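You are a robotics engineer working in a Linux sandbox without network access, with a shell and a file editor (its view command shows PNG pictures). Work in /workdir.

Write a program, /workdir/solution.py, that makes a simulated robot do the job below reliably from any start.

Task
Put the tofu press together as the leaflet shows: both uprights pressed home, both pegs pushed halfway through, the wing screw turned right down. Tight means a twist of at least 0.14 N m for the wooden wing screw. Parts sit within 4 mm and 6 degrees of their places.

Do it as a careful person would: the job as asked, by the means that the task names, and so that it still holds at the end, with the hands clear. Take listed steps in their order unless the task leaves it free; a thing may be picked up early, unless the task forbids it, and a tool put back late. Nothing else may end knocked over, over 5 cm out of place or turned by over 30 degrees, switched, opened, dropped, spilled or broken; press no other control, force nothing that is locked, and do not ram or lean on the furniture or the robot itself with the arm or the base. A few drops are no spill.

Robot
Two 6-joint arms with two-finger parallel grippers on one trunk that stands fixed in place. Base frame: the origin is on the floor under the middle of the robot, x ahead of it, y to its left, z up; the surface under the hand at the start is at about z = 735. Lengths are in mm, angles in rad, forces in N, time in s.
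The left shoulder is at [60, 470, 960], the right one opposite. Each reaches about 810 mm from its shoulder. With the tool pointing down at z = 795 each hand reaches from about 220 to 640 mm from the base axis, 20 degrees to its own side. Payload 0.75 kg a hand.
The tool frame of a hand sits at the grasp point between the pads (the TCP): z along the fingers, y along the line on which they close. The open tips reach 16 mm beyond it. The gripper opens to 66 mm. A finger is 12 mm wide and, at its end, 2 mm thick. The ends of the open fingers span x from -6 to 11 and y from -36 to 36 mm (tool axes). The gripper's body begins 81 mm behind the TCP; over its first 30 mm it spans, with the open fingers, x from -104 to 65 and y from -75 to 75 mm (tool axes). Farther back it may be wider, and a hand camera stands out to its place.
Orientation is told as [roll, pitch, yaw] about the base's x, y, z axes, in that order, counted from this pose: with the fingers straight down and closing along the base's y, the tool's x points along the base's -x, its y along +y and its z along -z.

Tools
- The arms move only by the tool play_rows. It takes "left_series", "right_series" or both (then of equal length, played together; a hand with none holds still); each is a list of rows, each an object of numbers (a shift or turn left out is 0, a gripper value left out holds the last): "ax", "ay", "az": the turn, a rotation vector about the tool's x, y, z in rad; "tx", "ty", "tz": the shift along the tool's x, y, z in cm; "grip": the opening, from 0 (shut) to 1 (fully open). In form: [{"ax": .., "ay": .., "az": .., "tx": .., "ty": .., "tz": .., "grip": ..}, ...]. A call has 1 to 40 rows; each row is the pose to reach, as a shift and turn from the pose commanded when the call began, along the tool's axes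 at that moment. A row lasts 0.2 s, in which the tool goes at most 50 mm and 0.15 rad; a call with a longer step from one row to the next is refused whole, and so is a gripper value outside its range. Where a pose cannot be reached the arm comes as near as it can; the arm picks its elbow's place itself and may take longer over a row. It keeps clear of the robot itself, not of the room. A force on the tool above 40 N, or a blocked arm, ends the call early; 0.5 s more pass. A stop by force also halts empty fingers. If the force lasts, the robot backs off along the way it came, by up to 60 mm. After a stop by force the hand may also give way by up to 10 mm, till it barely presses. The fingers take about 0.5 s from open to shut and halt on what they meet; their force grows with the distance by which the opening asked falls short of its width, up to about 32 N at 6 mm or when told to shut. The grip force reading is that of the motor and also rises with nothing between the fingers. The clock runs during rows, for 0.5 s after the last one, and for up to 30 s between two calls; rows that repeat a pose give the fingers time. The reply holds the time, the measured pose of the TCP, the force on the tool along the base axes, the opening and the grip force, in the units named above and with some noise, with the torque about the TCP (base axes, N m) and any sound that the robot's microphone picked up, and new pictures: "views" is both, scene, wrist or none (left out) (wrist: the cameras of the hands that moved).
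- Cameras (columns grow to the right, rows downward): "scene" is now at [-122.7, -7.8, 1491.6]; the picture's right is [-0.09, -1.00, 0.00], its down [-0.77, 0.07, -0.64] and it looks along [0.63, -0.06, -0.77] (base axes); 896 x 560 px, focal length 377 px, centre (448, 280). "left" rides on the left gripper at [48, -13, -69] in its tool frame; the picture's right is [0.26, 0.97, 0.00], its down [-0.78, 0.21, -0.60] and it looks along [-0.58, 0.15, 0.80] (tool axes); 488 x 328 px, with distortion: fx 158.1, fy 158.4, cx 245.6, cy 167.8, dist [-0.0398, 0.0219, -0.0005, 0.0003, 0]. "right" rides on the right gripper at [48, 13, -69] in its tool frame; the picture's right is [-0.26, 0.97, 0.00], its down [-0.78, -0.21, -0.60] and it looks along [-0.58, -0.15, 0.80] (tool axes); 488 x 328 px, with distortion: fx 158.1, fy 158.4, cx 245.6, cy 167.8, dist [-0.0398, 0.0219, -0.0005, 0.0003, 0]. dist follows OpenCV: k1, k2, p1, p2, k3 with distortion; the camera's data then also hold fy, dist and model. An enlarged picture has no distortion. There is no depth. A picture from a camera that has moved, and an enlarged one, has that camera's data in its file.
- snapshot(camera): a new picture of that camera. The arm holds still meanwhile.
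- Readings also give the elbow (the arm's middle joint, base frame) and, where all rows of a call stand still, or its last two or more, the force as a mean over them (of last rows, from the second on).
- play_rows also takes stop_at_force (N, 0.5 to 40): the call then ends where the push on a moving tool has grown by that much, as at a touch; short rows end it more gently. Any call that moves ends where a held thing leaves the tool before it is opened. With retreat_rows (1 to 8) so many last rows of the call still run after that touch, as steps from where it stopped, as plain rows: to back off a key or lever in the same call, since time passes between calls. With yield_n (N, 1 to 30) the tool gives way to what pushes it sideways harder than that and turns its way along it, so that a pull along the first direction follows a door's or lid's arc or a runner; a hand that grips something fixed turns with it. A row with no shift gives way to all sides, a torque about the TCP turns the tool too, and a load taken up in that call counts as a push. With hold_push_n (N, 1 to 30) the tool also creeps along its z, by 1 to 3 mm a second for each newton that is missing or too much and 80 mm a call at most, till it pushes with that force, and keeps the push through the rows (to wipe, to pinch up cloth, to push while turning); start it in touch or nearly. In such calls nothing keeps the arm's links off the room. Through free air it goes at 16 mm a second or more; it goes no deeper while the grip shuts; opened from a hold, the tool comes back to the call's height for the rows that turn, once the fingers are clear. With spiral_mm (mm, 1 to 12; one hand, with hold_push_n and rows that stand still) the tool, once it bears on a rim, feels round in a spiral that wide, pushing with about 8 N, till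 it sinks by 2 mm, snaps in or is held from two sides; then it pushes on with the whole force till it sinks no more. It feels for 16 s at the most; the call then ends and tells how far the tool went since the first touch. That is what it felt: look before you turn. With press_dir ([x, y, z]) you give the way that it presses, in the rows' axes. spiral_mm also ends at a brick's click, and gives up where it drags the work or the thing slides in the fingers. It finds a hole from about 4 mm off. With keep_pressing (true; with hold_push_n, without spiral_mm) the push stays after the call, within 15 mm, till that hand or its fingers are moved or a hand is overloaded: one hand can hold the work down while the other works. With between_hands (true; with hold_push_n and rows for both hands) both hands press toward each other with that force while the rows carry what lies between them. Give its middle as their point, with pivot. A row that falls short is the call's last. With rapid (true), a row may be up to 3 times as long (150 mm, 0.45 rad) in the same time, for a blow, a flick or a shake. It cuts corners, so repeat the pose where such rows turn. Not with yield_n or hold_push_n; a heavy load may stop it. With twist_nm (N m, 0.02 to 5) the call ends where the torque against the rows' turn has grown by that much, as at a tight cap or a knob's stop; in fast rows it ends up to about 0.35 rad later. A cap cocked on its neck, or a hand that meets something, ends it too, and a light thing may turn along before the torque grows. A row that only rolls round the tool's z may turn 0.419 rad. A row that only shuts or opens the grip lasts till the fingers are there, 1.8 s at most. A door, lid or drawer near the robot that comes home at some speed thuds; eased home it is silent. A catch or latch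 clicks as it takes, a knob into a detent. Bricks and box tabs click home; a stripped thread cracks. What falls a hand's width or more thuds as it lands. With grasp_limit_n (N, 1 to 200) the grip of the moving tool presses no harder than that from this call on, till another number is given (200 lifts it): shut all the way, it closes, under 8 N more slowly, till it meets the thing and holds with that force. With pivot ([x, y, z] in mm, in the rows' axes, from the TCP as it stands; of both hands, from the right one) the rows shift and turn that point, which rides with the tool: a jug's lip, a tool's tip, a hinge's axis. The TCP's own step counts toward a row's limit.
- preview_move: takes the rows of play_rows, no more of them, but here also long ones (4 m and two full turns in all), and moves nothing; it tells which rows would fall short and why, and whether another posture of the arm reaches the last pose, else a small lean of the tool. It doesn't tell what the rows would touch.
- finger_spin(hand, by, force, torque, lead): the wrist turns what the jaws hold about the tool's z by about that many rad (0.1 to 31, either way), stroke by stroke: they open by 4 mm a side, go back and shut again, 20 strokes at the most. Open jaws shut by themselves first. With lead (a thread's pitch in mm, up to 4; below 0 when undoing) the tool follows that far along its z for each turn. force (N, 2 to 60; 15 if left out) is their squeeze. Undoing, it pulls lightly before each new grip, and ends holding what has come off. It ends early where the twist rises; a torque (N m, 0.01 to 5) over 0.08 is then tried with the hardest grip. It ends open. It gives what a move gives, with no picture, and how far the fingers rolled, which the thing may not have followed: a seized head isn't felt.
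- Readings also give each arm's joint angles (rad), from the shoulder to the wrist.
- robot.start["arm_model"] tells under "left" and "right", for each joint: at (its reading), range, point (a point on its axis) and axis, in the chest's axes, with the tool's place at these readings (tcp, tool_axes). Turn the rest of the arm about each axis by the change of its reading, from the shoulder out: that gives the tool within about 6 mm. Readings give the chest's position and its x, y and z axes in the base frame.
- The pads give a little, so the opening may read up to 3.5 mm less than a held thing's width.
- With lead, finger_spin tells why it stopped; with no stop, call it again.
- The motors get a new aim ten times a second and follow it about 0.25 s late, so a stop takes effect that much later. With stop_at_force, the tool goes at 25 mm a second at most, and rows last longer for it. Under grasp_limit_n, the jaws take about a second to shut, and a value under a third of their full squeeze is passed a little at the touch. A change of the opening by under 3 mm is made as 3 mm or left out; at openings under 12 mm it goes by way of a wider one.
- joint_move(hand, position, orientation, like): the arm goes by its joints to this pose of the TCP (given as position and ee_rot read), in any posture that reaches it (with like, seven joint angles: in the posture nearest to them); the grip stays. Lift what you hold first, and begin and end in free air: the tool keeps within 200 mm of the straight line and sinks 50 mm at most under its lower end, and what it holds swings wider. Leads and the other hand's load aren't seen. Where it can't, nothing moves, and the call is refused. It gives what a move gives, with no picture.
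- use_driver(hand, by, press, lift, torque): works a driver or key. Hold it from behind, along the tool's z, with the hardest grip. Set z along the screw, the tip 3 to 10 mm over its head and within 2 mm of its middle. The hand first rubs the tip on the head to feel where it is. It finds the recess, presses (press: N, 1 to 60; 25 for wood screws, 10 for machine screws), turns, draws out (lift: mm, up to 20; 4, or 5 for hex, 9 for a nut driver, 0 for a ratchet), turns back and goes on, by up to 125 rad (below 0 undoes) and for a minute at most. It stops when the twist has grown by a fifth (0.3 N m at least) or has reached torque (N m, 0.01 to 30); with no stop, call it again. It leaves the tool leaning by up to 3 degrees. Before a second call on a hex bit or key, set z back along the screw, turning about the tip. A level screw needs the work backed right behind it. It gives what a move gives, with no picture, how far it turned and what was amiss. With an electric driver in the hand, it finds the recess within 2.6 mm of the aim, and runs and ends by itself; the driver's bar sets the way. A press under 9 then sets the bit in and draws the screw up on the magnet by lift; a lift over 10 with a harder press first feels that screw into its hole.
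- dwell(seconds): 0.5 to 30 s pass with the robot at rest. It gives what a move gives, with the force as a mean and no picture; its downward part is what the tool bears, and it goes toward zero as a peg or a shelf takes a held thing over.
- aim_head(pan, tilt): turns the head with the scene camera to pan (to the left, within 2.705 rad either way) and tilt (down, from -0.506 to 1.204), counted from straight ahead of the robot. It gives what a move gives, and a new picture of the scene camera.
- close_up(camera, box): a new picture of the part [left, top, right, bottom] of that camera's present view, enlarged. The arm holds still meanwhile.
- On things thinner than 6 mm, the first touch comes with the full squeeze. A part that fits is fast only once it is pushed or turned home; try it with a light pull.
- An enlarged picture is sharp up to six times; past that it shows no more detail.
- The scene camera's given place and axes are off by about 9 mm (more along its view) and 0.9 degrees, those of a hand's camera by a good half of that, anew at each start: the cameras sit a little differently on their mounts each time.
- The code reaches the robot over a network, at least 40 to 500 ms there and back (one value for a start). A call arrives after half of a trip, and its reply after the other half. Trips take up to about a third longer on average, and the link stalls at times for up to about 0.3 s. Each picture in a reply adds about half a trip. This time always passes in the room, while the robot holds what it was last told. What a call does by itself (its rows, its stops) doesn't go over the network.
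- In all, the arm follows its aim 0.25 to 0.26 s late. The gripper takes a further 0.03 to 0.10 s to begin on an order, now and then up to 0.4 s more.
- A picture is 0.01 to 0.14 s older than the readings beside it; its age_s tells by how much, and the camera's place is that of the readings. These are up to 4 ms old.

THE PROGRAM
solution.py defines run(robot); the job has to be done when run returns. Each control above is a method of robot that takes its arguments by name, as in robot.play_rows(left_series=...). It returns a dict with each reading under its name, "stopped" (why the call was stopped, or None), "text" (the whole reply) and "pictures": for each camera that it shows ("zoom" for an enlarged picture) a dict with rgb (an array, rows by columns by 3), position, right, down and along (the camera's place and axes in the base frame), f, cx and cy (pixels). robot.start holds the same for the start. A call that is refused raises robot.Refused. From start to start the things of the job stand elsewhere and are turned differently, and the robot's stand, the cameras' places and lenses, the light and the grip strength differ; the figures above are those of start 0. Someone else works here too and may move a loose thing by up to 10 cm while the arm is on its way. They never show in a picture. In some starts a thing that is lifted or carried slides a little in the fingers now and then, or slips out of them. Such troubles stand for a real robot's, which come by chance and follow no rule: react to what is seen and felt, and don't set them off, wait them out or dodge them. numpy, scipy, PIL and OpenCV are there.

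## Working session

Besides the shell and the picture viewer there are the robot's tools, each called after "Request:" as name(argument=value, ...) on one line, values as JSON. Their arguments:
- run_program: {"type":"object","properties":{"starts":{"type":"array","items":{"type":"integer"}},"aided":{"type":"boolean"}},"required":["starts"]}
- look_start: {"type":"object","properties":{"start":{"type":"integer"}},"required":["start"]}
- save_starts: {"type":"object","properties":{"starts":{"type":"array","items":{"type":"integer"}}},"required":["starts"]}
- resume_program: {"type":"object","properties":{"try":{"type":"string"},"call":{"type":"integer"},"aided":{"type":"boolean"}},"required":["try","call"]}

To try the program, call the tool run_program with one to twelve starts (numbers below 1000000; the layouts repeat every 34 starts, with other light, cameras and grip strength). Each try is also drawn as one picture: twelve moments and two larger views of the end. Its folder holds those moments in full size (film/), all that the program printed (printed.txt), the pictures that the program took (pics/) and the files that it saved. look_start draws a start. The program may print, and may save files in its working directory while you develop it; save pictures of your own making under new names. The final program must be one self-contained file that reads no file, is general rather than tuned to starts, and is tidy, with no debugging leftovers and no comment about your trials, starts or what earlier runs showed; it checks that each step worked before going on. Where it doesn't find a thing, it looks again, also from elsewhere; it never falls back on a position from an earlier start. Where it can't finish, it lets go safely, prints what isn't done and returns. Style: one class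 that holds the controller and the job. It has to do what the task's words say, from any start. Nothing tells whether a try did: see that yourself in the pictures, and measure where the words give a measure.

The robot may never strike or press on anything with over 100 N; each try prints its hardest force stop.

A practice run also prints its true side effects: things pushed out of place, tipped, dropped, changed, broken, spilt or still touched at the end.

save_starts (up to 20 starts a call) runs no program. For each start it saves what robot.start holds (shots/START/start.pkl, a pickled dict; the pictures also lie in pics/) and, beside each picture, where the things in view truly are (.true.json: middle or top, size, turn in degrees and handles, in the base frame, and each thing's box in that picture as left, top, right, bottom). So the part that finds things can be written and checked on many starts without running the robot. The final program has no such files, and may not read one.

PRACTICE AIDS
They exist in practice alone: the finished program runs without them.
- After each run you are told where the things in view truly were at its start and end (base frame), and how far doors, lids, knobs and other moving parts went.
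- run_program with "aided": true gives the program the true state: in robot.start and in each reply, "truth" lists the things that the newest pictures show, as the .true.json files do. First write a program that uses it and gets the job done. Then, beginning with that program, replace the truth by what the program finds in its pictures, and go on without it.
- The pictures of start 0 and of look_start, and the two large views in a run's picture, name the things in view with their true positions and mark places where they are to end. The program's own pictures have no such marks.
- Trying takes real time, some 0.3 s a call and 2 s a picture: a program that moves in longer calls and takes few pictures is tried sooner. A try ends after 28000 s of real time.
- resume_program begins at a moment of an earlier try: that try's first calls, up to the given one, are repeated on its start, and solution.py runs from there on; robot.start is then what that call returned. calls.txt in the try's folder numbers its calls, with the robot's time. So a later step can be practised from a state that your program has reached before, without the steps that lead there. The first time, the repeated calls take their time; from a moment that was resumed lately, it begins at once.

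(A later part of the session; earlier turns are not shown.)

```bash
cd /workdir; cat src/h_arm.py; cat src/a_math.py
```

```text
class Trouble(Exception):
    """A step did not work out; the job may try it again."""


class TofuPress:
    """Finds the parts, plans how to hold and pass them, and builds the press step by step."""

    def __init__(self, robot):
        self.robot = robot
        self.kinds = kinds_of_part()
        self.arms = [self.new_arm(side, robot.start) for side in ("left", "right")]
        self.trunk = frame(pose(), shape=trunk_shape([arm.shoulder for arm in self.arms]))
        self.lenses = {name: Record(f=p["f"], centre=np.array([p["cx"], p["cy"]]),
                                    size=np.array(np.shape(p["rgb"])[1::-1]))
                       for name, p in robot.start["pictures"].items()}
        self.head = self.base = self.board = self.table = None
        self.parts, self.steps, self.sounds, self.failures = [], [], [], []
        self.take(robot.start)

    # ------------------------------------------------------------ where the arms truly are
    # An arm's error is 6 joint offsets, a shift of its shoulder and a 6-fold local remainder.

    LOCAL_DOUBT = np.diag(np.r_[[0.9] * 3, [0.25 * DEG] * 3] ** 2)

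    def new_arm(self, side, start):
        arm = arm_geometry(start["arm_model"][side], start["chest position"])
        arm.side, arm.held, arm.opening = side, None, FULL_OPENING
        arm.q = arm.aim = np.delete(start[side + "_joint angles"], 2)
        arm.bias = np.zeros((2, 6))
        arm.error = np.zeros(15)
        arm.doubt = np.diag(np.r_[np.array([1.2, 1.2, 1.2, 2.2, 2.2, 2.2]) * DEG, 9, 9, 4, np.zeros(6)] ** 2)
        arm.doubt[9:, 9:] = self.LOCAL_DOUBT
        arm.tool = frame(pose(), shape=hand_shape(FULL_OPENING))
        arm.eye = frame(inverse(read_pose(start, side)) @ camera_pose(start["pictures"][side]), arm.tool, name=side)
        arm.links = [frame(pose(), shape=link_shape(48, length(arm.upper))),
                     frame(pose(), shape=link_shape(40, arm.fore))]
        return arm

    def other(self, arm):
        return self.arms[arm is self.arms[0]]

    def take(self, reply):
        """Brings both arms up to date with the readings of a reply."""
        for arm in self.arms:
            counted = np.delete(reply[arm.side + "_joint angles"], 2)
            weights = np.r_[[1 / 0.1] * 3, [1 / 0.0005] * 3]
            miss = gap(forward(arm, counted)[0], read_pose(reply, arm.side))
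            rows = np.vstack([jacobian(arm, counted) * weights[:, None], np.eye(6) / 0.003])
            q = counted + np.linalg.lstsq(rows, np.r_[miss * weights, np.zeros(6)], rcond=None)[0]
            fading = np.r_[np.ones(9), np.ones(6) * np.exp(-length(q - arm.q) / 0.5)]
            arm.error, arm.doubt = arm.error * fading, arm.doubt * np.outer(fading, fading)
            arm.doubt[9:, 9:] += (1 - fading[-1] ** 2) * self.LOCAL_DOUBT
            arm.q, arm.opening = q, float(reply[arm.side + "_finger_gap"])
            arm.force = np.array(reply[arm.side + "_wrist_force"], float)
            arm.torque = np.array(reply[arm.side + "_wrist_torque"], float)
            self.pose_arm(arm)
        self.sounds += [line for line in reply["text"].splitlines() if line.startswith("heard")]
        return reply

    def pose_arm(self, arm):
        arm.tool.local = self.true_pose(arm, arm.q)
        arm.tool.shape = hand_shape(round(max(arm.opening, 0.0)))
        _, spins, points = forward(arm, arm.q + arm.error[:6])
        for link, a, b in zip(arm.links, (1, 2), (2, 3)):
            along = unit(points[b] - points[a])
            link.local = pose(points[a] + arm.error[6:9], np.c_[np.cross(spins[1], along), spins[1], along])

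    def true_pose(self, arm, q):
        return nudge(shifted(forward(arm, q + arm.error[:6])[0], arm.error[6:9]), arm.error[9:])

    def posture(self, arm, tool, near=None):
        """The readings at which the tool truly has this pose."""
        q = backward(arm, shifted(nudge(tool, -arm.error[9:]), -arm.error[6:9]))[0] - arm.error[:6]
        return q if near is None else near + (q - near + np.pi) % (2 * np.pi) - np.pi

    def error_rows(self, arm):
        return np.c_[jacobian(arm, arm.q + arm.error[:6]), np.eye(6)[:, :3], np.eye(6)]

    def tool_doubt(self, arm):
        rows = self.error_rows(arm)
        return rows @ arm.doubt @ rows.T

    def correct(self, arm, covariance):
        """Takes the tool's pose as a fit has left it into the arm's error."""
        seen, before = arm.tool.local, self.tool_doubt(arm)
        gain = arm.doubt @ self.error_rows(arm).T @ np.linalg.inv(before)
        for _ in range(3):
            arm.error = arm.error + gain @ gap(self.true_pose(arm, arm.q), seen)
        arm.doubt = arm.doubt - gain @ (before - covariance) @ gain.T
        arm.doubt = (arm.doubt + arm.doubt.T) / 2
        arm.doubt[9:, 9:] += 0.05 * self.LOCAL_DOUBT
        self.pose_arm(arm)

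    # ------------------------------------------------------------ moving

    STIFFNESS = np.array([80, 280, 280, 57, 100, 16]) * 1000.0

    def lag(self, arm, q, sense):
        """How far the joints come to rest from their aim: they sag, and friction holds them back."""
        points = forward(arm, q)[2]
        far = length((points[3] - points[1])[:2]) / 550
        sag = np.array([0, 23 * far, 7, 0, 4, 0]) / 1000
        friction = np.array([1.2, 6 + 9 * far, 7, 3, 2, 3]) / 1000
        return sag - sense * friction + (arm.bias[0] * (1 - sense) + arm.bias[1] * (1 + sense)) / 2

    def play(self, arm, aims, paces, **options):
        """Leads the motors through these aims, each at so many mm a row."""
        stations, here = [], arm.aim
        for aim, pace in zip(aims, np.broadcast_to(paces, len(aims))):
            aim = np.clip(aim, arm.limits[:, 0] + 0.02, arm.limits[:, 1] - 0.02)
            line = forward(arm, np.linspace(here, aim, 9))[0]
            steps = np.array([gap(a, b) for a, b in zip(line, line[1:])])
            longest = 8 * max(np.linalg.norm(steps[:, :3], axis=1).max(),
                              330 * np.linalg.norm(steps[:, 3:], axis=1).max())
            stations += list(np.linspace(here, aim, int(longest / pace) + 2)[1:])
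            here = aim
        opening = options.pop("opening", None)
        for first in range(0, len(stations), 39):
            batch = stations[first:first + 39]
            changes = inverse(forward(arm, arm.aim)[0]) @ forward(arm, np.array(batch))[0]
            rows = [dict(zip(("tx", "ty", "tz", "ax", "ay", "az"),
                             np.r_[c[:3, 3] / 10, turn_of(c[:3, :3])].tolist())) for c in changes]
            if opening is not None:
                rows.append({**rows[-1], "grip": float(opening / FULL_OPENING)})
            reply = self.take(self.robot.play_rows(**{arm.side + "_series": rows}, **options))
            arm.aim = self.idle_aim(arm) if reply["stopped"] else batch[-1]
            if reply["stopped"]:
                raise Trouble(f"the {arm.side} arm was stopped: {reply['stopped']}")
            if arm.held and arm.opening < max(arm.held.width - 6, 2.5):
                raise Trouble(f"the {arm.held.name} has slipped")

    def idle_aim(self, arm):
        """The aim at which the arm stays where it is and presses on nothing."""
        return arm.q - self.lag(arm, arm.q, np.zeros(6))

    def follow(self, arm, postures, pace=25.0, free=True, **options):
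        """Takes the joints through these postures, making up for sag and friction. In free air it
        learns from what is left over, and ends with the aims where the joints do not creep."""
        aims, paces, here, last = [], [], arm.q, None
        for q, speed in zip(postures, np.broadcast_to(pace, len(postures))):
            sense = np.clip((q - here) / 0.002, -1, 1)
            if last is None or np.abs(sense - last)[:3].max() > 0.9:
                aims.append(here - self.lag(arm, here, sense))
                paces.append(45)
            aims.append(q - self.lag(arm, q, sense))
            paces.append(speed)
            here, last = q, sense
        ending = [aims[-1]] + [aims[-1], here - self.lag(arm, here, last * [1, 0.4, 0.4, 1, 1, 1])] * free
        self.play(arm, aims + ending, paces + [45] * len(ending), **options)
        if free:
            left = np.clip(arm.q - here, -0.012, 0.012) * [0.5, 0.7, 0.6, 0.3, 0.4, 0.3]
            arm.bias += left * np.clip(np.abs(last) * [0.7 - 0.3 * last, 0.7 + 0.3 * last], 0, 1)
            arm.bias = np.clip(arm.bias, -0.03, 0.03)

    def slide(self, arm, target, pace=8.0, free=True):
        """Moves the tool along a straight line to a pose."""
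        step = gap(arm.tool.local, target)
        count = int(max(length(step[:3]) / 12, length(step[3:]) / 0.08)) + 1
        postures = [arm.q]
        for k in range(count):
            postures.append(self.posture(arm, nudge(arm.tool.local, step * (k + 1) / count), postures[-1]))
        self.follow(arm, postures[1:], pace, free)

    def misplaced(self, arm, target, points):
        """How far points that ride with the tool are from where the target pose has them."""
        return carry(target, points) - carry(arm.tool.local, points)

    def settle(self, arm, target, tolerance=1.0, points=(PAD,), loose=None, tries=6, pace=8.0):
        """Moves to a pose and corrects till the points are there; along loose it is less strict."""
        for _ in range(tries):
            self.slide(arm, target, pace)
            miss = self.misplaced(arm, target, points)
            if loose is not None:
                miss = miss - 0.8 * np.outer(miss @ loose, loose)
            if np.linalg.norm(miss, axis=1).max() < tolerance:
                return True
        return False

    def bear(self, arm, tool, point, force):
        """Aims the motors so that the tool, stopped at this pose, exerts a force at a point."""
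        q = self.posture(arm, tool, arm.q)
        rows = jacobian(arm, q)
        yielding = rows.T @ np.r_[force, np.cross(point - tool[:3, 3], force)] / self.STIFFNESS
        sense = np.linalg.solve(rows, np.r_[force, 0, 0, 0])
        sense = np.clip(4 * sense / np.abs(sense).max(), -1, 1)
        self.play(arm, [q - self.lag(arm, q, sense) + yielding] * 4, 4.0)

    def grip(self, arm, opening):
        row = {"grip": float(np.clip(opening / FULL_OPENING, 0, 1))}
        self.take(self.robot.play_rows(**{arm.side + "_series": [row] * 2}))

    def obstacles(self, arm=None, without=()):
        """The solids that an arm must keep clear of."""
        nodes = [self.trunk, self.table, self.board, self.base] + self.parts
        if arm is not None:
            nodes += [self.other(arm).tool] + self.other(arm).links
            without = (*without, arm.held)
        return solids_of([n for n in nodes if not among(n, without)])

    def room_along(self, arm, postures, solids):
        tools = forward(arm, postures + arm.error[:6])[0]
        tools[:, :3, 3] += arm.error[6:9]
        room = hand_room(tools, arm.opening, solids, 40.0)
        if arm.held:
            skin = carry(arm.held.local, arm.held.shape.skin)
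            room = np.minimum(room, clearance(carry_all(tools, skin), 0, solids, 40.0).min(1))
        return room, tools[:, :3, 3]

    def travel(self, arm, goal, margin=28.0):
        """Goes to a posture by the lowest way that keeps hand and load a margin clear of everything."""
        solids, best = self.obstacles(arm), None
        lift = np.array([0, -1.0, 0, 0, 0, 0])
        ways = [(0, 0)] + [(a, b) for a in (0.06, 0.14, 0.24, 0.38, 0.55) for b in (0.06, 0.14, 0.24, 0.38, 0.55)]
        for up, down in sorted(ways, key=sum):
            corners = [arm.q, arm.q + up * lift, goal + down * lift, goal]
            line = np.vstack([np.linspace(a, b, int(length(b - a) / 0.03) + 2) for a, b in zip(corners, corners[1:])])
            room, places = self.room_along(arm, line, solids)
            gone = np.r_[0, np.cumsum(np.linalg.norm(np.diff(places, axis=0), axis=1))]
            wanted = np.minimum(room[0] + 0.12 * gone, room[-1] + 0.12 * (gone[-1] - gone)).clip(None, margin + 2) - 2
            lack = (wanted - room).max()
            if best is None or lack < best.lack - 1:
                best = Record(lack=lack, corners=corners[1:] if up else [goal], room=(room - np.minimum(wanted, 2)).min())
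            if lack <= 0:
                break
        if best.room < -3:
            raise Trouble(f"the {arm.side} arm has no free way")
        pace = 34.0 if arm.held else 44.0
        self.follow(arm, best.corners, [0.7 * pace, pace, 0.7 * pace] if len(best.corners) > 1 else 0.9 * pace)

    def withdraw(self, arm):
        """Draws a hand out of whatever it is near, by the way with the most room."""
        solids = self.obstacles(arm)
        ways = [-arm.tool.local[:3, 2], Z, unit(Z - arm.tool.local[:3, 2]), -X]
        lines = [np.array([self.posture(arm, shifted(arm.tool.local, d * way), arm.q) for d in (0, 8, 16, 28, 45)])
                 for way in ways]
        rooms = [self.room_along(arm, line, solids)[0] for line in lines]
        if rooms[0][0] < 20:
            merits = [np.minimum(room, 3).sum() + 0.02 * room[-1] for room in rooms]
            self.follow(arm, lines[int(np.argmax(merits))][1:], 8.0)

    def rest_pose(self, arm):
        return pose(arm.shoulder + [240, 130 * np.sign(arm.shoulder[1]), 90], TOOL_DOWN)

    def sync(self, arm, tool):
        """Goes to a pose by the joints, after which the motors' aim is known exactly."""
        aim = backward(arm, tool)[0]
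        self.take(self.robot.joint_move(
            hand=arm.side, position=tool[:3, 3].tolist(), like=np.insert(aim, 2, 0).tolist(),
            orientation=Rotation.from_matrix(tool[:3, :3] @ TOOL_DOWN).as_euler("xyz").tolist()))
        arm.aim = aim

    def park(self, arm):
        rest = self.rest_pose(arm)
        if length(arm.q - backward(arm, rest)[0]) > 0.15:
            self.travel(arm, backward(arm, rest)[0])
            self.sync(arm, rest)
"""Puts the tofu press together with two arms, guided by the head and hand cameras.

Lengths are in mm and angles in rad. A pose is a 4 x 4 matrix in the base frame.
"""
from functools import lru_cache
from types import SimpleNamespace as Record

import cv2
import numpy as np
from scipy.spatial.transform import Rotation

X, Y, Z = np.eye(3)
DEG = np.pi / 180


def unit(v):
    v = np.asarray(v, float)
    return v / np.maximum(np.linalg.norm(v, axis=-1, keepdims=True), 1e-12)


def turn(vector):
    return Rotation.from_rotvec(vector).as_matrix()


def turn_of(matrix):
    return Rotation.from_matrix(matrix).as_rotvec()


def pose(place=(0, 0, 0), axes=None):
    out = np.eye(4)
    out[:3, 3] = place
    if axes is not None:
        out[:3, :3] = axes
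    return out


def inverse(a):
    return pose(-a[:3, :3].T @ a[:3, 3], a[:3, :3].T)


def carry(a, points):
    return np.asarray(points, float) @ a[:3, :3].T + a[:3, 3]


def nudge(a, step):
    """The pose shifted by step[:3] and turned about its own origin by step[3:], in outer axes."""
    return pose(a[:3, 3] + step[:3], turn(step[3:]) @ a[:3, :3])


def shifted(a, shift):
    return pose(a[:3, 3] + shift, a[:3, :3])


def gap(a, b):
    """The step that nudge takes from pose a to pose b."""
    return np.r_[b[:3, 3] - a[:3, 3], turn_of(b[:3, :3] @ a[:3, :3].T)]


def length(v):
    return float(np.linalg.norm(v))


def heading(a):
    """How far a pose's x axis is turned about the vertical."""
    return np.arctan2(a[1, 0], a[0, 0])


def spread(shift, angle):
    """The information matrix of a pose that is known to so many mm and degrees."""
    return np.diag(1 / np.r_[np.ones(3) * shift, np.ones(3) * angle * DEG] ** 2)


def cross_matrix(v):
    return np.array([[0, -v[2], v[1]], [v[2], 0, -v[0]], [-v[1], v[0], 0]])
```

```bash
cd /workdir; grep -v look runs/028_start114/printed.txt | awk '/## wing screw/{f=1} f' | cut -c1-200 | head -120; cat prof.py; cat ed.py; cat v.py
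```

```text
## wing screw
  plan wing screw right cost 5.6 direct True w28.0 pad [0.  0.  4.3] tilt 18 (0.3s)
  grasp 756 right w28.0 gap 26.0 F25.7 tilt 17
== ck 759 fetched t=1217.3 real=2442
  feed 771 37.8/0.9 35.6/0.6 33.6/0.5 29.2/0.3 25.8/0.5 F [-7.9 -8.9  4.9]
  feed 778 25.9/0.6 21.7/0.8 21.5/0.7 21.5/0.7 21.4/0.8 21.4/0.8 F [-7.9 -8.5  7.1]
 held wing screw: out 21.5 lag 21.5 aside 0.4 askew 0.5
== ck 784 wind t=1251.1 real=2526
  grasp 798 left w54.0 gap 53.1 F25.5 tilt 80
  stroke 799 30 halted False out 20.3 head -27 base 0.0 Tz 0.25 gap 53.1
  grasp 806 left w54.0 gap 52.9 F25.6 tilt 50
  stroke 807 40 halted False out 19.6 head -66 base -0.1 Tz 0.20 gap 52.9
  settle 815 x3 True tol 1.3 miss 0.3
  grasp 816 left w54.0 gap 53.1 F26.4 tilt 60
  stroke 817 10 halted False out 19.3 head -78 base -0.1 Tz 0.35 gap 53.1
  settle 832 x4 True tol 1.0 miss 1.0
  grasp 833 right w15.0 gap 12.9 F26.2 tilt 70
  stroke 834 10 halted False out 19.1 head -86 base -0.1 Tz 0.26 gap 12.9
  settle 844 x2 False tol 2.0 miss 3.2
  grasp 848 left w15.0 gap 13.0 F26.0 tilt 70
  stroke 849 30 halted False out 18.7 head -114 base -0.1 Tz 0.33 gap 12.9
  settle 858 x4 False tol 1.3 miss 2.2
  grasp 859 left w15.0 gap 13.0 F26.0 tilt 50
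  stroke 860 50 halted False out 18.0 head -162 base -0.1 Tz 0.19 gap 12.9
  settle 869 x4 True tol 1.3 miss 0.9
  grasp 870 left w15.0 gap 13.0 F25.6 tilt 60
  stroke 871 10 halted False out 17.6 head -172 base -0.1 Tz 0.34 gap 12.9
  settle 881 x4 True tol 1.3 miss 0.7
  grasp 882 left w54.0 gap 52.9 F25.7 tilt 70
  stroke 883 40 halted False out 17.0 head 148 base -0.1 Tz 0.32 gap 52.9
  grasp 890 left w54.0 gap 53.1 F25.6 tilt 50
  stroke 891 40 halted False out 16.7 head 108 base -0.1 Tz 0.26 gap 53.1
  settle 900 x4 False tol 1.3 miss 1.7
  grasp 901 left w54.0 gap 53.1 F26.3 tilt 60
  stroke 902 10 halted False out 16.5 head 98 base -0.1 Tz 0.30 gap 53.1
  grasp 911 left w15.0 gap 13.0 F25.7 tilt 70
  stroke 912 40 halted False out 16.0 head 61 base -0.2 Tz 0.32 gap 12.9
  settle 921 x4 False tol 1.3 miss 1.5
  grasp 922 left w15.0 gap 13.0 F26.7 tilt 50
  stroke 923 40 halted False out 15.5 head 22 base -0.1 Tz 0.21 gap 13.0
  grasp 930 left w15.0 gap 12.9 F26.0 tilt 60
  stroke 931 10 halted False out 15.1 head 12 base -0.2 Tz 0.33 gap 12.9
  settle 945 x3 True tol 1.0 miss 0.3
  grasp 946 right w54.0 gap 53.1 F25.6 tilt 70
  stroke 947 10 halted False out 15.0 head 3 base -0.2 Tz 0.29 gap 53.1
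  settle 963 x4 False tol 1.0 miss 2.9
  grasp 964 left w54.0 gap 53.1 F26.3 tilt 70
  stroke 965 30 halted False out 14.7 head -27 base -0.2 Tz 0.31 gap 53.1
  grasp 973 left w54.0 gap 53.3 F25.7 tilt 50
  stroke 974 40 halted False out 14.3 head -71 base -0.1 Tz 0.14 gap 53.3
  settle 982 x3 True tol 1.3 miss 1.0
  grasp 983 left w54.0 gap 52.9 F25.8 tilt 60
  stroke 984 10 halted False out 14.1 head -77 base -0.2 Tz 0.35 gap 52.9
  settle 999 x4 False tol 1.0 miss 1.3
  grasp 1000 right w15.0 gap 12.9 F25.5 tilt 70
  stroke 1001 10 halted False out 13.9 head -86 base -0.1 Tz 0.29 gap 12.9
  settle 1011 x2 False tol 2.0 miss 2.3
  grasp 1016 left w15.0 gap 13.0 F25.6 tilt 70
  stroke 1017 30 halted False out 13.5 head -115 base -0.2 Tz 0.34 gap 12.9
  settle 1026 x4 False tol 1.3 miss 1.6
  grasp 1027 left w15.0 gap 13.0 F26.2 tilt 50
  stroke 1028 40 halted False out 13.0 head -154 base -0.2 Tz 0.19 gap 13.0
  grasp 1035 left w15.0 gap 12.9 F26.1 tilt 50
  stroke 1036 10 halted False out 12.7 head -164 base -0.2 Tz 0.20 gap 12.9
  settle 1044 x3 True tol 1.3 miss 1.1
  grasp 1045 left w15.0 gap 12.9 F26.0 tilt 60
  stroke 1046 10 halted False out 12.4 head -173 base -0.1 Tz 0.32 gap 12.9
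  settle 1056 x4 True tol 1.3 miss 0.9
  grasp 1057 left w54.0 gap 52.9 F25.9 tilt 70
  stroke 1058 40 halted False out 11.9 head 147 base -0.2 Tz 0.29 gap 52.9
  grasp 1065 left w54.0 gap 53.3 F26.1 tilt 50
  stroke 1066 40 halted False out 11.6 head 110 base -0.1 Tz 0.24 gap 53.1
  settle 1074 x3 True tol 1.3 miss 1.1
  grasp 1075 left w54.0 gap 52.9 F26.5 tilt 60
  stroke 1076 10 halted False out 11.4 head 97 base -0.2 Tz 0.30 gap 52.9
  settle 1086 x4 False tol 1.3 miss 5.1
  grasp 1087 left w15.0 gap 13.0 F25.5 tilt 70
  stroke 1088 40 halted False out 10.9 head 59 base -0.1 Tz 0.28 gap 12.9
  grasp 1096 left w15.0 gap 13.0 F25.7 tilt 50
  stroke 1097 40 halted False out 10.3 head 21 base -0.1 Tz 0.23 gap 12.9
  settle 1105 x3 True tol 1.3 miss 0.8
  grasp 1106 left w15.0 gap 12.9 F26.0 tilt 50
  stroke 1107 10 halted False out 9.9 head 11 base -0.1 Tz 0.24 gap 12.9
  settle 1123 x4 True tol 1.0 miss 0.6
  grasp 1124 right w54.0 gap 52.9 F25.4 tilt 70
  stroke 1125 10 halted False out 9.8 head 1 base -0.1 Tz 0.26 gap 52.9
  settle 1135 x2 False tol 2.0 miss 3.4
  settle 1141 x4 True tol 1.0 miss 0.6
  grasp 1142 left w54.0 gap 52.9 F26.6 tilt 70
  stroke 1143 30 halted False out 9.5 head -28 base -0.2 Tz 0.28 gap 52.9
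  settle 1152 x4 False tol 1.3 miss 2.0
  grasp 1153 left w54.0 gap 53.8 F26.3 tilt 50
  stroke 1154 40 halted False out 9.1 head -73 base -0.2 Tz 0.21 gap 53.8
  grasp 1169 right w15.0 gap 12.9 F26.3 tilt 70
  stroke 1170 10 halted False out 9.0 head -78 base -0.1 Tz 0.22 gap 12.9
  settle 1179 x4 True tol 1.3 miss 1.0
  grasp 1180 right w15.0 gap 12.9 F25.7 tilt 70
  stroke 1181 10 halted False out 8.9 head -88 base -0.1 Tz 0.26 gap 12.9
  settle 1196 x4 True tol 1.0 miss 0.6
  grasp 1197 left w15.0 gap 12.9 F26.5 tilt 70
  stroke 1198 30 halted False out 8.5 head -119 base -0.2 Tz 0.30 gap 12.9
  grasp 1206 left w15.0 gap 13.0 F25.9 tilt 50
  stroke 1207 40 halted False out 8.0 head -157 base -0.2 Tz 0.20 gap 12.9
  grasp 1214 left w15.0 gap 12.9 F25.7 tilt 50
  stroke 1215 10 halted False out 7.7 head -167 base -0.3 Tz 0.21 gap 12.9
wing screw: the wing screw does not come tight
== ck 1217 trouble t=2124.8 real=4169
  best_match 1222 base 0.91
  best_match 1223 wing screw 0.84
== ck 1224 wind t=2133.4 real=4189
  settle 1236 x4 False tol 1.0 miss 1.8
  grasp 1237 right w54.0 gap 52.9 F25.7 tilt 69
  stroke 1238 10 halted False out 7.5 head -177 base -0.2 Tz 0.27 gap 52.9
  settle 1253 x4 False tol 1.0 miss 2.3
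  grasp 1254 left w54.0 gap 52.9 F25.8 tilt 70
  stroke 1255 30 halted False out 7.2 head 153 base -0.1 Tz 0.33 gap 52.9
  settle 1263 x3 True tol 1.3 miss 0.2
  grasp 1264 left w54.0 gap 53.1 F26.1 tilt 50
  stroke 1265 40 halted False out 6.7 head 112 base -0.2 Tz 0.22 gap 53.1
  settle 1274 x4 False tol 1.3 miss 3.8
exec(open('/workdir/dev.py').read())
from PIL import Image
def load(f):
    d={k:np.array(v) if isinstance(v,list) else v for k,v in json.load(open(f+'.json')).items()};d['rgb']=np.array(Image.open(f+'.png'));return d
def ck(f):
    n,d=pickle.load(open('/workdir/runs/'+f,'rb'));c=TofuPress.__new__(TofuPress);vars(c).update(d);return c
if __name__=='__main__':
    c=ck('024_start18/ck_906.pkl');fs=sorted(glob.glob('runs/024_start18/pics/*zoom.png'));print([f[-12:-9] for f in fs])
    import cProfile,pstats
    q=[load(f[:-4]) for f in fs[8:10]];arm=c.arms[1];st=c.steps[11]
    arm.tool.local=camera_pose(q[0])@inverse(arm.eye.local);arm.q=backward(arm,arm.tool.local)[0];c.pose_arm(arm);arm.held=None
    c.picture=lambda eye,*a,**k:new_view(q[eye is c.head],eye)
    p=cProfile.Profile();p.enable();r=c.look([arm],[st.part],None);p.disable();print(r.share(c.base),r.share(st.part),sum(len(g.pixels) for g in r.groups),len(r.groups))
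    pstats.Stats(p).sort_stats('cumtime').print_stats(22)
def sub(f,a,b,n=1):
    f='/workdir/'+(f if '.' in f else __import__('glob').glob('/workdir/src/'+f+'_*.py')[0][9:])
    s=open(f).read();assert a in s,(f,a);open(f,'w').write(s.replace(a,b) if n==0 else s.replace(a,b,n))
def setdef(f,name,text):
    import re
    f='/workdir/'+(f if '.' in f else __import__('glob').glob('/workdir/src/'+f+'_*.py')[0][9:])
    s=open(f).read();m=re.search(r'^( *)def '+name+r'\(',s,re.M);ind=m.group(1)
    e=re.search(r'\n\n+(?= {0,%d}\S)'%len(ind),s[m.end():])
    end=m.end()+e.start() if e else len(s.rstrip('\n'))
    open(f,'w').write(s[:m.start()]+text.strip('\n')+s[end:])
import sys,cv2,numpy as np,glob
run=glob.glob('/workdir/runs/'+sys.argv[1]+'*')[0];ims=[]
for a in sys.argv[2:]:
    f=f'{run}/looks/{int(a):04d}.jpg' if a.isdigit() else glob.glob(f'{run}/{a}*')[0];i=cv2.imread(f);s=min(1,1600/i.shape[1]);ims.append(cv2.resize(i,None,fx=s,fy=s,interpolation=cv2.INTER_AREA))
w=max(i.shape[1] for i in ims);cv2.imwrite('/workdir/m.png',np.vstack([cv2.copyMakeBorder(i,0,2,0,w-i.shape[1],0) for i in ims]))
```

```bash
cd /workdir; for s in 105 117; do echo == $s; awk '/## wing screw/{f=1} f' runs/028_start$s/printed.txt | cut -c1-200 | tail -42; done; cat src/b_shape.py
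```

```text
== 105
  stroke 811 85 halted False out 0.8 head 79 base 0.2 Tz 0.21 gap 12.7
  look 813 all 0.75 base 0.93 0.1/0.2 | tool 0.3/0.2 | wing screw 0.1/2.6 0.65
  stroke 814 9 halted False out 0.8 head 68 base -0.0 Tz 0.27 gap 12.7
  look 816 all 0.78 base 0.94 0.1/0.0 | tool 0.2/0.1 | wing screw 0.1/1.3 0.56
  stroke 817 6 halted False out 0.8 head 61 base -0.0 Tz 0.25 gap 12.7
  look 819 all 0.76 base 0.89 0.3/0.1 | tool 0.7/0.1 | wing screw 0.1/1.9 0.61
  look 825 all 0.76 base 0.97 0.2/0.0 | tool 1.1/0.2 | wing screw 0.1/6.4 0.74
  grasp 827 right w54.0 gap 52.8 F33.1 tilt 40
  stroke 828 9 halted False out 0.7 head 56 base 0.1 Tz 0.10 gap 52.8
  look 830 all 0.81 base 0.93 0.1/0.3 | tool 0.3/0.1 | wing screw 0.1/0.2 0.61
  stroke 831 9 halted False out 0.7 head 48 base -0.1 Tz 0.07 gap 52.8
  look 833 all 0.80 base 0.96 0.2/0.0 | tool 0.6/0.1 | wing screw 0.1/0.7 0.55
  stroke 834 9 halted False out 0.7 head 39 base -0.2 Tz -0.01 gap 52.8
  look 836 all 0.80 base 0.95 0.1/0.1 | tool 0.4/0.1 | wing screw 0.3/0.6 0.76
  stroke 837 12 halted False out 0.8 head 27 base -0.1 Tz 0.14 gap 52.8
  look 839 all 0.80 base 0.94 0.2/0.0 | tool 0.2/0.1 | wing screw 0.2/0.3 0.75
  stroke 840 11 halted False out 0.8 head 16 base -0.1 Tz 0.30 gap 52.8
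  look 842 all 0.79 base 0.95 0.1/0.0 | tool 0.5/0.1 | wing screw 0.1/0.1 0.70
  stroke 843 9 halted False out 0.8 head 8 base -0.1 Tz 0.38 gap 52.8
  look 845 all 0.78 base 0.94 0.2/0.1 | tool 0.1/0.3 | wing screw 0.1/0.1 0.70
  stroke 846 9 halted False out 0.8 head 0 base -0.0 Tz 0.80 gap 52.8
  look 848 all 0.75 base 0.95 0.1/0.0 | tool 0.2/0.1 | wing screw 0.1/0.3 0.72
  stroke 849 9 halted False out 0.8 head -6 base -0.0 Tz 1.15 gap 53.2
  look 851 all 0.75 base 0.95 5.7/3.9 | tool 0.3/0.1 | wing screw 0.1/0.8 0.57
  look 855 all 0.83 base 0.98 0.0/0.0 | tool 0.1/0.1 | wing screw 0.1/5.6 0.85 | beam 0.3/0.2 0.94
 DONE wing screw: out 0.8 lag 0.8 aside 0.2 askew 0.2
== ck 855  t=1545.2 real=3277
  look 859 all 0.92 base 0.92 0.0/0.0 | long side 0.1/0.0 0.18 | long side 0.2/0.3 0.98 | short side 0.3/0.2 0.92 | short side 0.7/0.5 0.90 | plate 0.7/0.5 0.99 | block 0.2/0.1 0.93 | upright 0.2/0.1 
The tofu press is put together.
 END far long side: out -0.7 lag -0.6 aside 0.5 askew 0.4
 END near long side: out -0.5 lag -0.3 aside 0.9 askew 0.3
 END left short side: out -0.0 lag 0.4 aside 0.5 askew 0.5
 END right short side: out -0.5 lag -0.1 aside 0.6 askew 0.5
 END plate: out -0.5 lag -0.3 aside 1.7 askew 0.3
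 END block: out -2.0 lag -1.8 aside 0.6 askew 0.5
 END left upright: out -0.3 lag -0.2 aside 1.0 askew 0.7
 END right upright: out 0.0 lag 0.1 aside 0.3 askew 0.7
 END beam: out 0.1 lag 0.9 aside 0.7 askew 0.6
 END left peg: out 2.2 lag 2.2 aside 0.8 askew 0.7
 END right peg: out -1.9 lag -1.8 aside 0.6 askew 1.5
 END wing screw: out 0.6 lag 0.6 aside 0.1 askew 0.2
base [546.6 -92.7 771.1] -4.0 t=1556.2 calls 859 real=3295
== 117
  look 779 all 0.84 base 0.97 0.0/0.0 | tool 0.2/0.1 | wing screw 0.0/0.4 0.69
  stroke 780 9 halted False out 0.2 head 76 base 0.2 Tz 0.05 gap 12.8
  look 782 all 0.84 base 0.97 0.0/0.0 | tool 0.3/0.1 | wing screw 0.1/3.5 0.62
  stroke 783 7 halted False out 0.1 head 66 base 0.2 Tz 0.16 gap 12.8
  look 785 all 0.85 base 0.98 0.1/0.0 | tool 0.3/0.1 | wing screw 0.0/0.1 0.68
  look 791 all 0.88 base 1.00 0.0/0.0 | tool 0.3/0.2 | wing screw 0.1/5.5 0.86
  settle 795 x4 False tol 1.3 miss 1.7
  grasp 796 right w54.0 gap 52.9 F32.9 tilt 30
  stroke 797 9 halted False out 0.0 head 63 base 0.2 Tz 0.08 gap 52.9
  look 799 all 0.87 base 0.91 0.1/0.0 | tool 0.2/0.3 | wing screw 0.1/0.1 0.63
  stroke 800 9 halted False out -0.1 head 54 base 0.1 Tz 0.00 gap 52.9
  look 802 all 0.87 base 0.89 0.1/0.0 | tool 0.3/0.1 | wing screw 0.1/0.1 0.62
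  stroke 803 9 halted False out -0.2 head 45 base 0.1 Tz 0.02 gap 52.9
  look 805 all 0.85 base 0.94 0.1/0.0 | tool 0.6/0.1 | wing screw 0.1/0.2 0.60
  stroke 806 9 halted False out -0.4 head 37 base 0.1 Tz 0.14 gap 52.9
  look 808 all 0.85 base 0.96 0.1/0.0 | tool 0.2/0.1 | wing screw 0.2/0.9 0.67
  stroke 809 9 halted False out -0.5 head 30 base 0.2 Tz 0.22 gap 52.9
  look 811 all 0.83 base 0.96 0.1/0.0 | tool 0.4/0.3 | wing screw 0.0/0.9 0.62
  stroke 812 9 halted False out -0.6 head 23 base 0.2 Tz 0.33 gap 52.9
  look 814 all 0.83 base 0.96 0.2/0.0 | tool 0.2/0.3 | wing screw 0.1/1.0 0.65
  stroke 815 9 halted False out -0.7 head 17 base 0.2 Tz 0.89 gap 53.1
  look 817 all 0.82 base 0.97 0.6/0.3 | tool 0.1/0.1 | wing screw 0.0/0.1 0.60
  stroke 818 9 halted False out -0.7 head 11 base -0.1 Tz 1.04 gap 53.3
  look 820 all 0.79 base 0.93 5.3/3.7 | tool 0.4/0.1 | wing screw 0.2/0.5 0.58
  look 824 all 0.87 base 0.97 0.2/0.0 | tool 0.6/0.1 | wing screw 0.2/2.3 0.86 | beam 0.3/0.4 0.97
 DONE wing screw: out -0.5 lag -0.5 aside 0.4 askew 0.3
== ck 824  t=1659.1 real=3366
  look 828 all 0.93 base 0.93 0.0/0.0 | long side 0.0/0.0 0.00 | long side 0.2/0.1 0.97 | short side 0.4/0.3 0.89 | short side 0.2/0.4 0.86 | plate 0.1/0.0 1.00 | block 0.1/0.1 0.95 | upright 0.4/0.2 
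The tofu press is put together.
 END far long side: out -0.9 lag -0.9 aside 0.8 askew 0.3
 END near long side: out -1.1 lag -0.6 aside 0.6 askew 0.5
 END left short side: out -0.6 lag -0.6 aside 0.8 askew 0.1
 END right short side: out -0.8 lag -0.8 aside 0.4 askew 0.2
 END plate: out -0.4 lag -0.1 aside 1.9 askew 0.3
 END block: out -0.5 lag -0.2 aside 0.5 askew 0.6
 END left upright: out -1.1 lag -1.0 aside 1.2 askew 0.6
 END right upright: out -0.3 lag -0.3 aside 0.4 askew 0.2
 END beam: out -0.4 lag -0.1 aside 0.6 askew 0.6
 END left peg: out 0.1 lag 0.2 aside 0.9 askew 0.6
 END right peg: out -0.9 lag -0.9 aside 0.6 askew 0.1
 END wing screw: out -0.6 lag -0.6 aside 0.5 askew 0.2
base [450.1 -36.6 771.4] -3.8 t=1671.7 calls 828 real=3387

# ---------------------------------------------------------------- shapes
# A shape is a list of edge samples, which are matched to pictures, and of solids, which hide
# things and must not be hit. An edge sample is: point on the axis of the rounding, tangent, the
# normals of the two faces, rounding radius, weight, and side (non-zero on a round flank).

def new_shape():
    return Record(edges=[], solids=[])


def add_edge(shape, a, b, first, second, radius=0.0, weight=1.0, step=4.0):
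    a, b, first, second = (np.asarray(v, float) for v in (a, b, first, second))
    span = length(b - a)
    trim = min(radius + 0.8, 0.35 * span)
    inset = radius * (first + second) / (1 + first @ second)
    for s in np.linspace(trim, span - trim, max(2, int(span / step) + 1)):
        shape.edges.append(np.r_[a + (b - a) * s / span - inset, unit(b - a), first, second,
                                 radius, weight, 0])


def add_solid(shape, low, high, axes=np.eye(3), round_=False):
    low, high = np.asarray(low, float), np.asarray(high, float)
    shape.solids.append((pose(axes @ (low + high) / 2, axes), (high - low) / 2, round_))


def add_prism(shape, outline, low, high, radius, axes=np.eye(3), ends=(1, 1), weight=1.0):
    """Edges of an anticlockwise outline in x and y, drawn out along z; ends weights the two faces."""
    outline = np.asarray(outline, float)
    count = len(outline)
    ways = unit(np.roll(outline, -1, 0) - outline)
    normals = np.c_[ways[:, 1], -ways[:, 0], np.zeros(count)] @ axes.T
    for i in range(count):
        here, there = outline[i], outline[(i + 1) % count]
        for level, sign, share in ((low, -1, ends[0]), (high, 1, ends[1])):
            if share:
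                add_edge(shape, axes @ np.r_[here, level], axes @ np.r_[there, level], normals[i],
                         sign * axes[:, 2], radius, weight * share)
        if ways[i - 1, 0] * ways[i, 1] - ways[i - 1, 1] * ways[i, 0] > 0.9:
            add_edge(shape, axes @ np.r_[here, low], axes @ np.r_[here, high], normals[i - 1],
                     normals[i], radius, weight)


def oblong(low, high):
    return [(low[0], low[1]), (high[0], low[1]), (high[0], high[1]), (low[0], high[1])]


def add_box(shape, low, high, radius, ends=(1, 1), solid=True, weight=1.0):
    add_prism(shape, oblong(low, high), low[2], high[2], radius, ends=ends, weight=weight)
    if solid:
        add_solid(shape, low, high)


def add_slot(shape, centre, half, up=1, weight=1.0):
    """The rim of an oblong hole in a level face."""
    corners = [np.r_[c, 0] + centre for c in oblong(-np.array(half), half)]
    for i, inward in enumerate((Y, -X, -Y, X)):
        add_edge(shape, corners[i], corners[(i + 1) % 4], up * Z, inward, 0, weight, 3.0)


def add_circle(shape, centre, normal, radius, rounding=0.0, hole=False, weight=1.0):
    normal = np.asarray(normal, float)
    across = unit(np.cross(normal, X if abs(normal[0]) < 0.9 else Y))
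    for angle in np.linspace(0, 2 * np.pi, max(10, int(radius * 1.8)), endpoint=False):
        out = turn(angle * normal) @ across
        point = np.asarray(centre) + (radius - rounding) * out - rounding * normal
        shape.edges.append(np.r_[point, np.cross(normal, out), normal, -out if hole else out,
                                 rounding, weight, 0])


def add_rod(shape, radius, low, high, rounding=0.0, ends=(1, 1), centre=(0, 0), weight=1.0):
    """A round piece along z."""
    trim = min(rounding + 0.8, 0.4 * (high - low))
    for level in np.linspace(low + trim, high - trim, max(2, int((high - low) / 3))):
        for side in (-1, 1):
            shape.edges.append(np.r_[centre, level, Z, X, Y, radius, weight, side])
    for level, sign, share in ((low, -1, ends[0]), (high, 1, ends[1])):
        if share:
            add_circle(shape, np.r_[centre, level], sign * Z, radius, rounding, weight=weight * share)
    add_solid(shape, np.r_[np.array(centre) - radius, low], np.r_[np.array(centre) + radius, high],
              round_=True)


def finished(shape):
    """Adds the corners of each solid and a net of points over the shape's skin."""
    shape.edges = np.array(shape.edges).reshape(-1, 15)
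    shape.hulls, skin = [], [np.zeros((0, 3))]
    for place, half, round_ in shape.solids:
        counts = np.clip(np.ceil(half / 7), 1, 12).astype(int) + 1
        net = np.stack(np.meshgrid(*(np.linspace(-1, 1, n) for n in counts)), -1).reshape(-1, 3)
        net = net[np.abs(net).max(1) == 1]
        hull = net[np.abs(net).min(1) == 1]
        if round_:
            ring = [(np.cos(a), np.sin(a)) for a in np.arange(12) * np.pi / 6]
            net = np.array([(*r, z) for z in np.linspace(-1, 1, counts[2]) for r in ring])
            hull = net[np.abs(net[:, 2]) == 1]
        shape.hulls.append(carry(place, hull * half))
        skin.append(carry(place, net * half))
    shape.skin = np.vstack(skin)
    return shape
```

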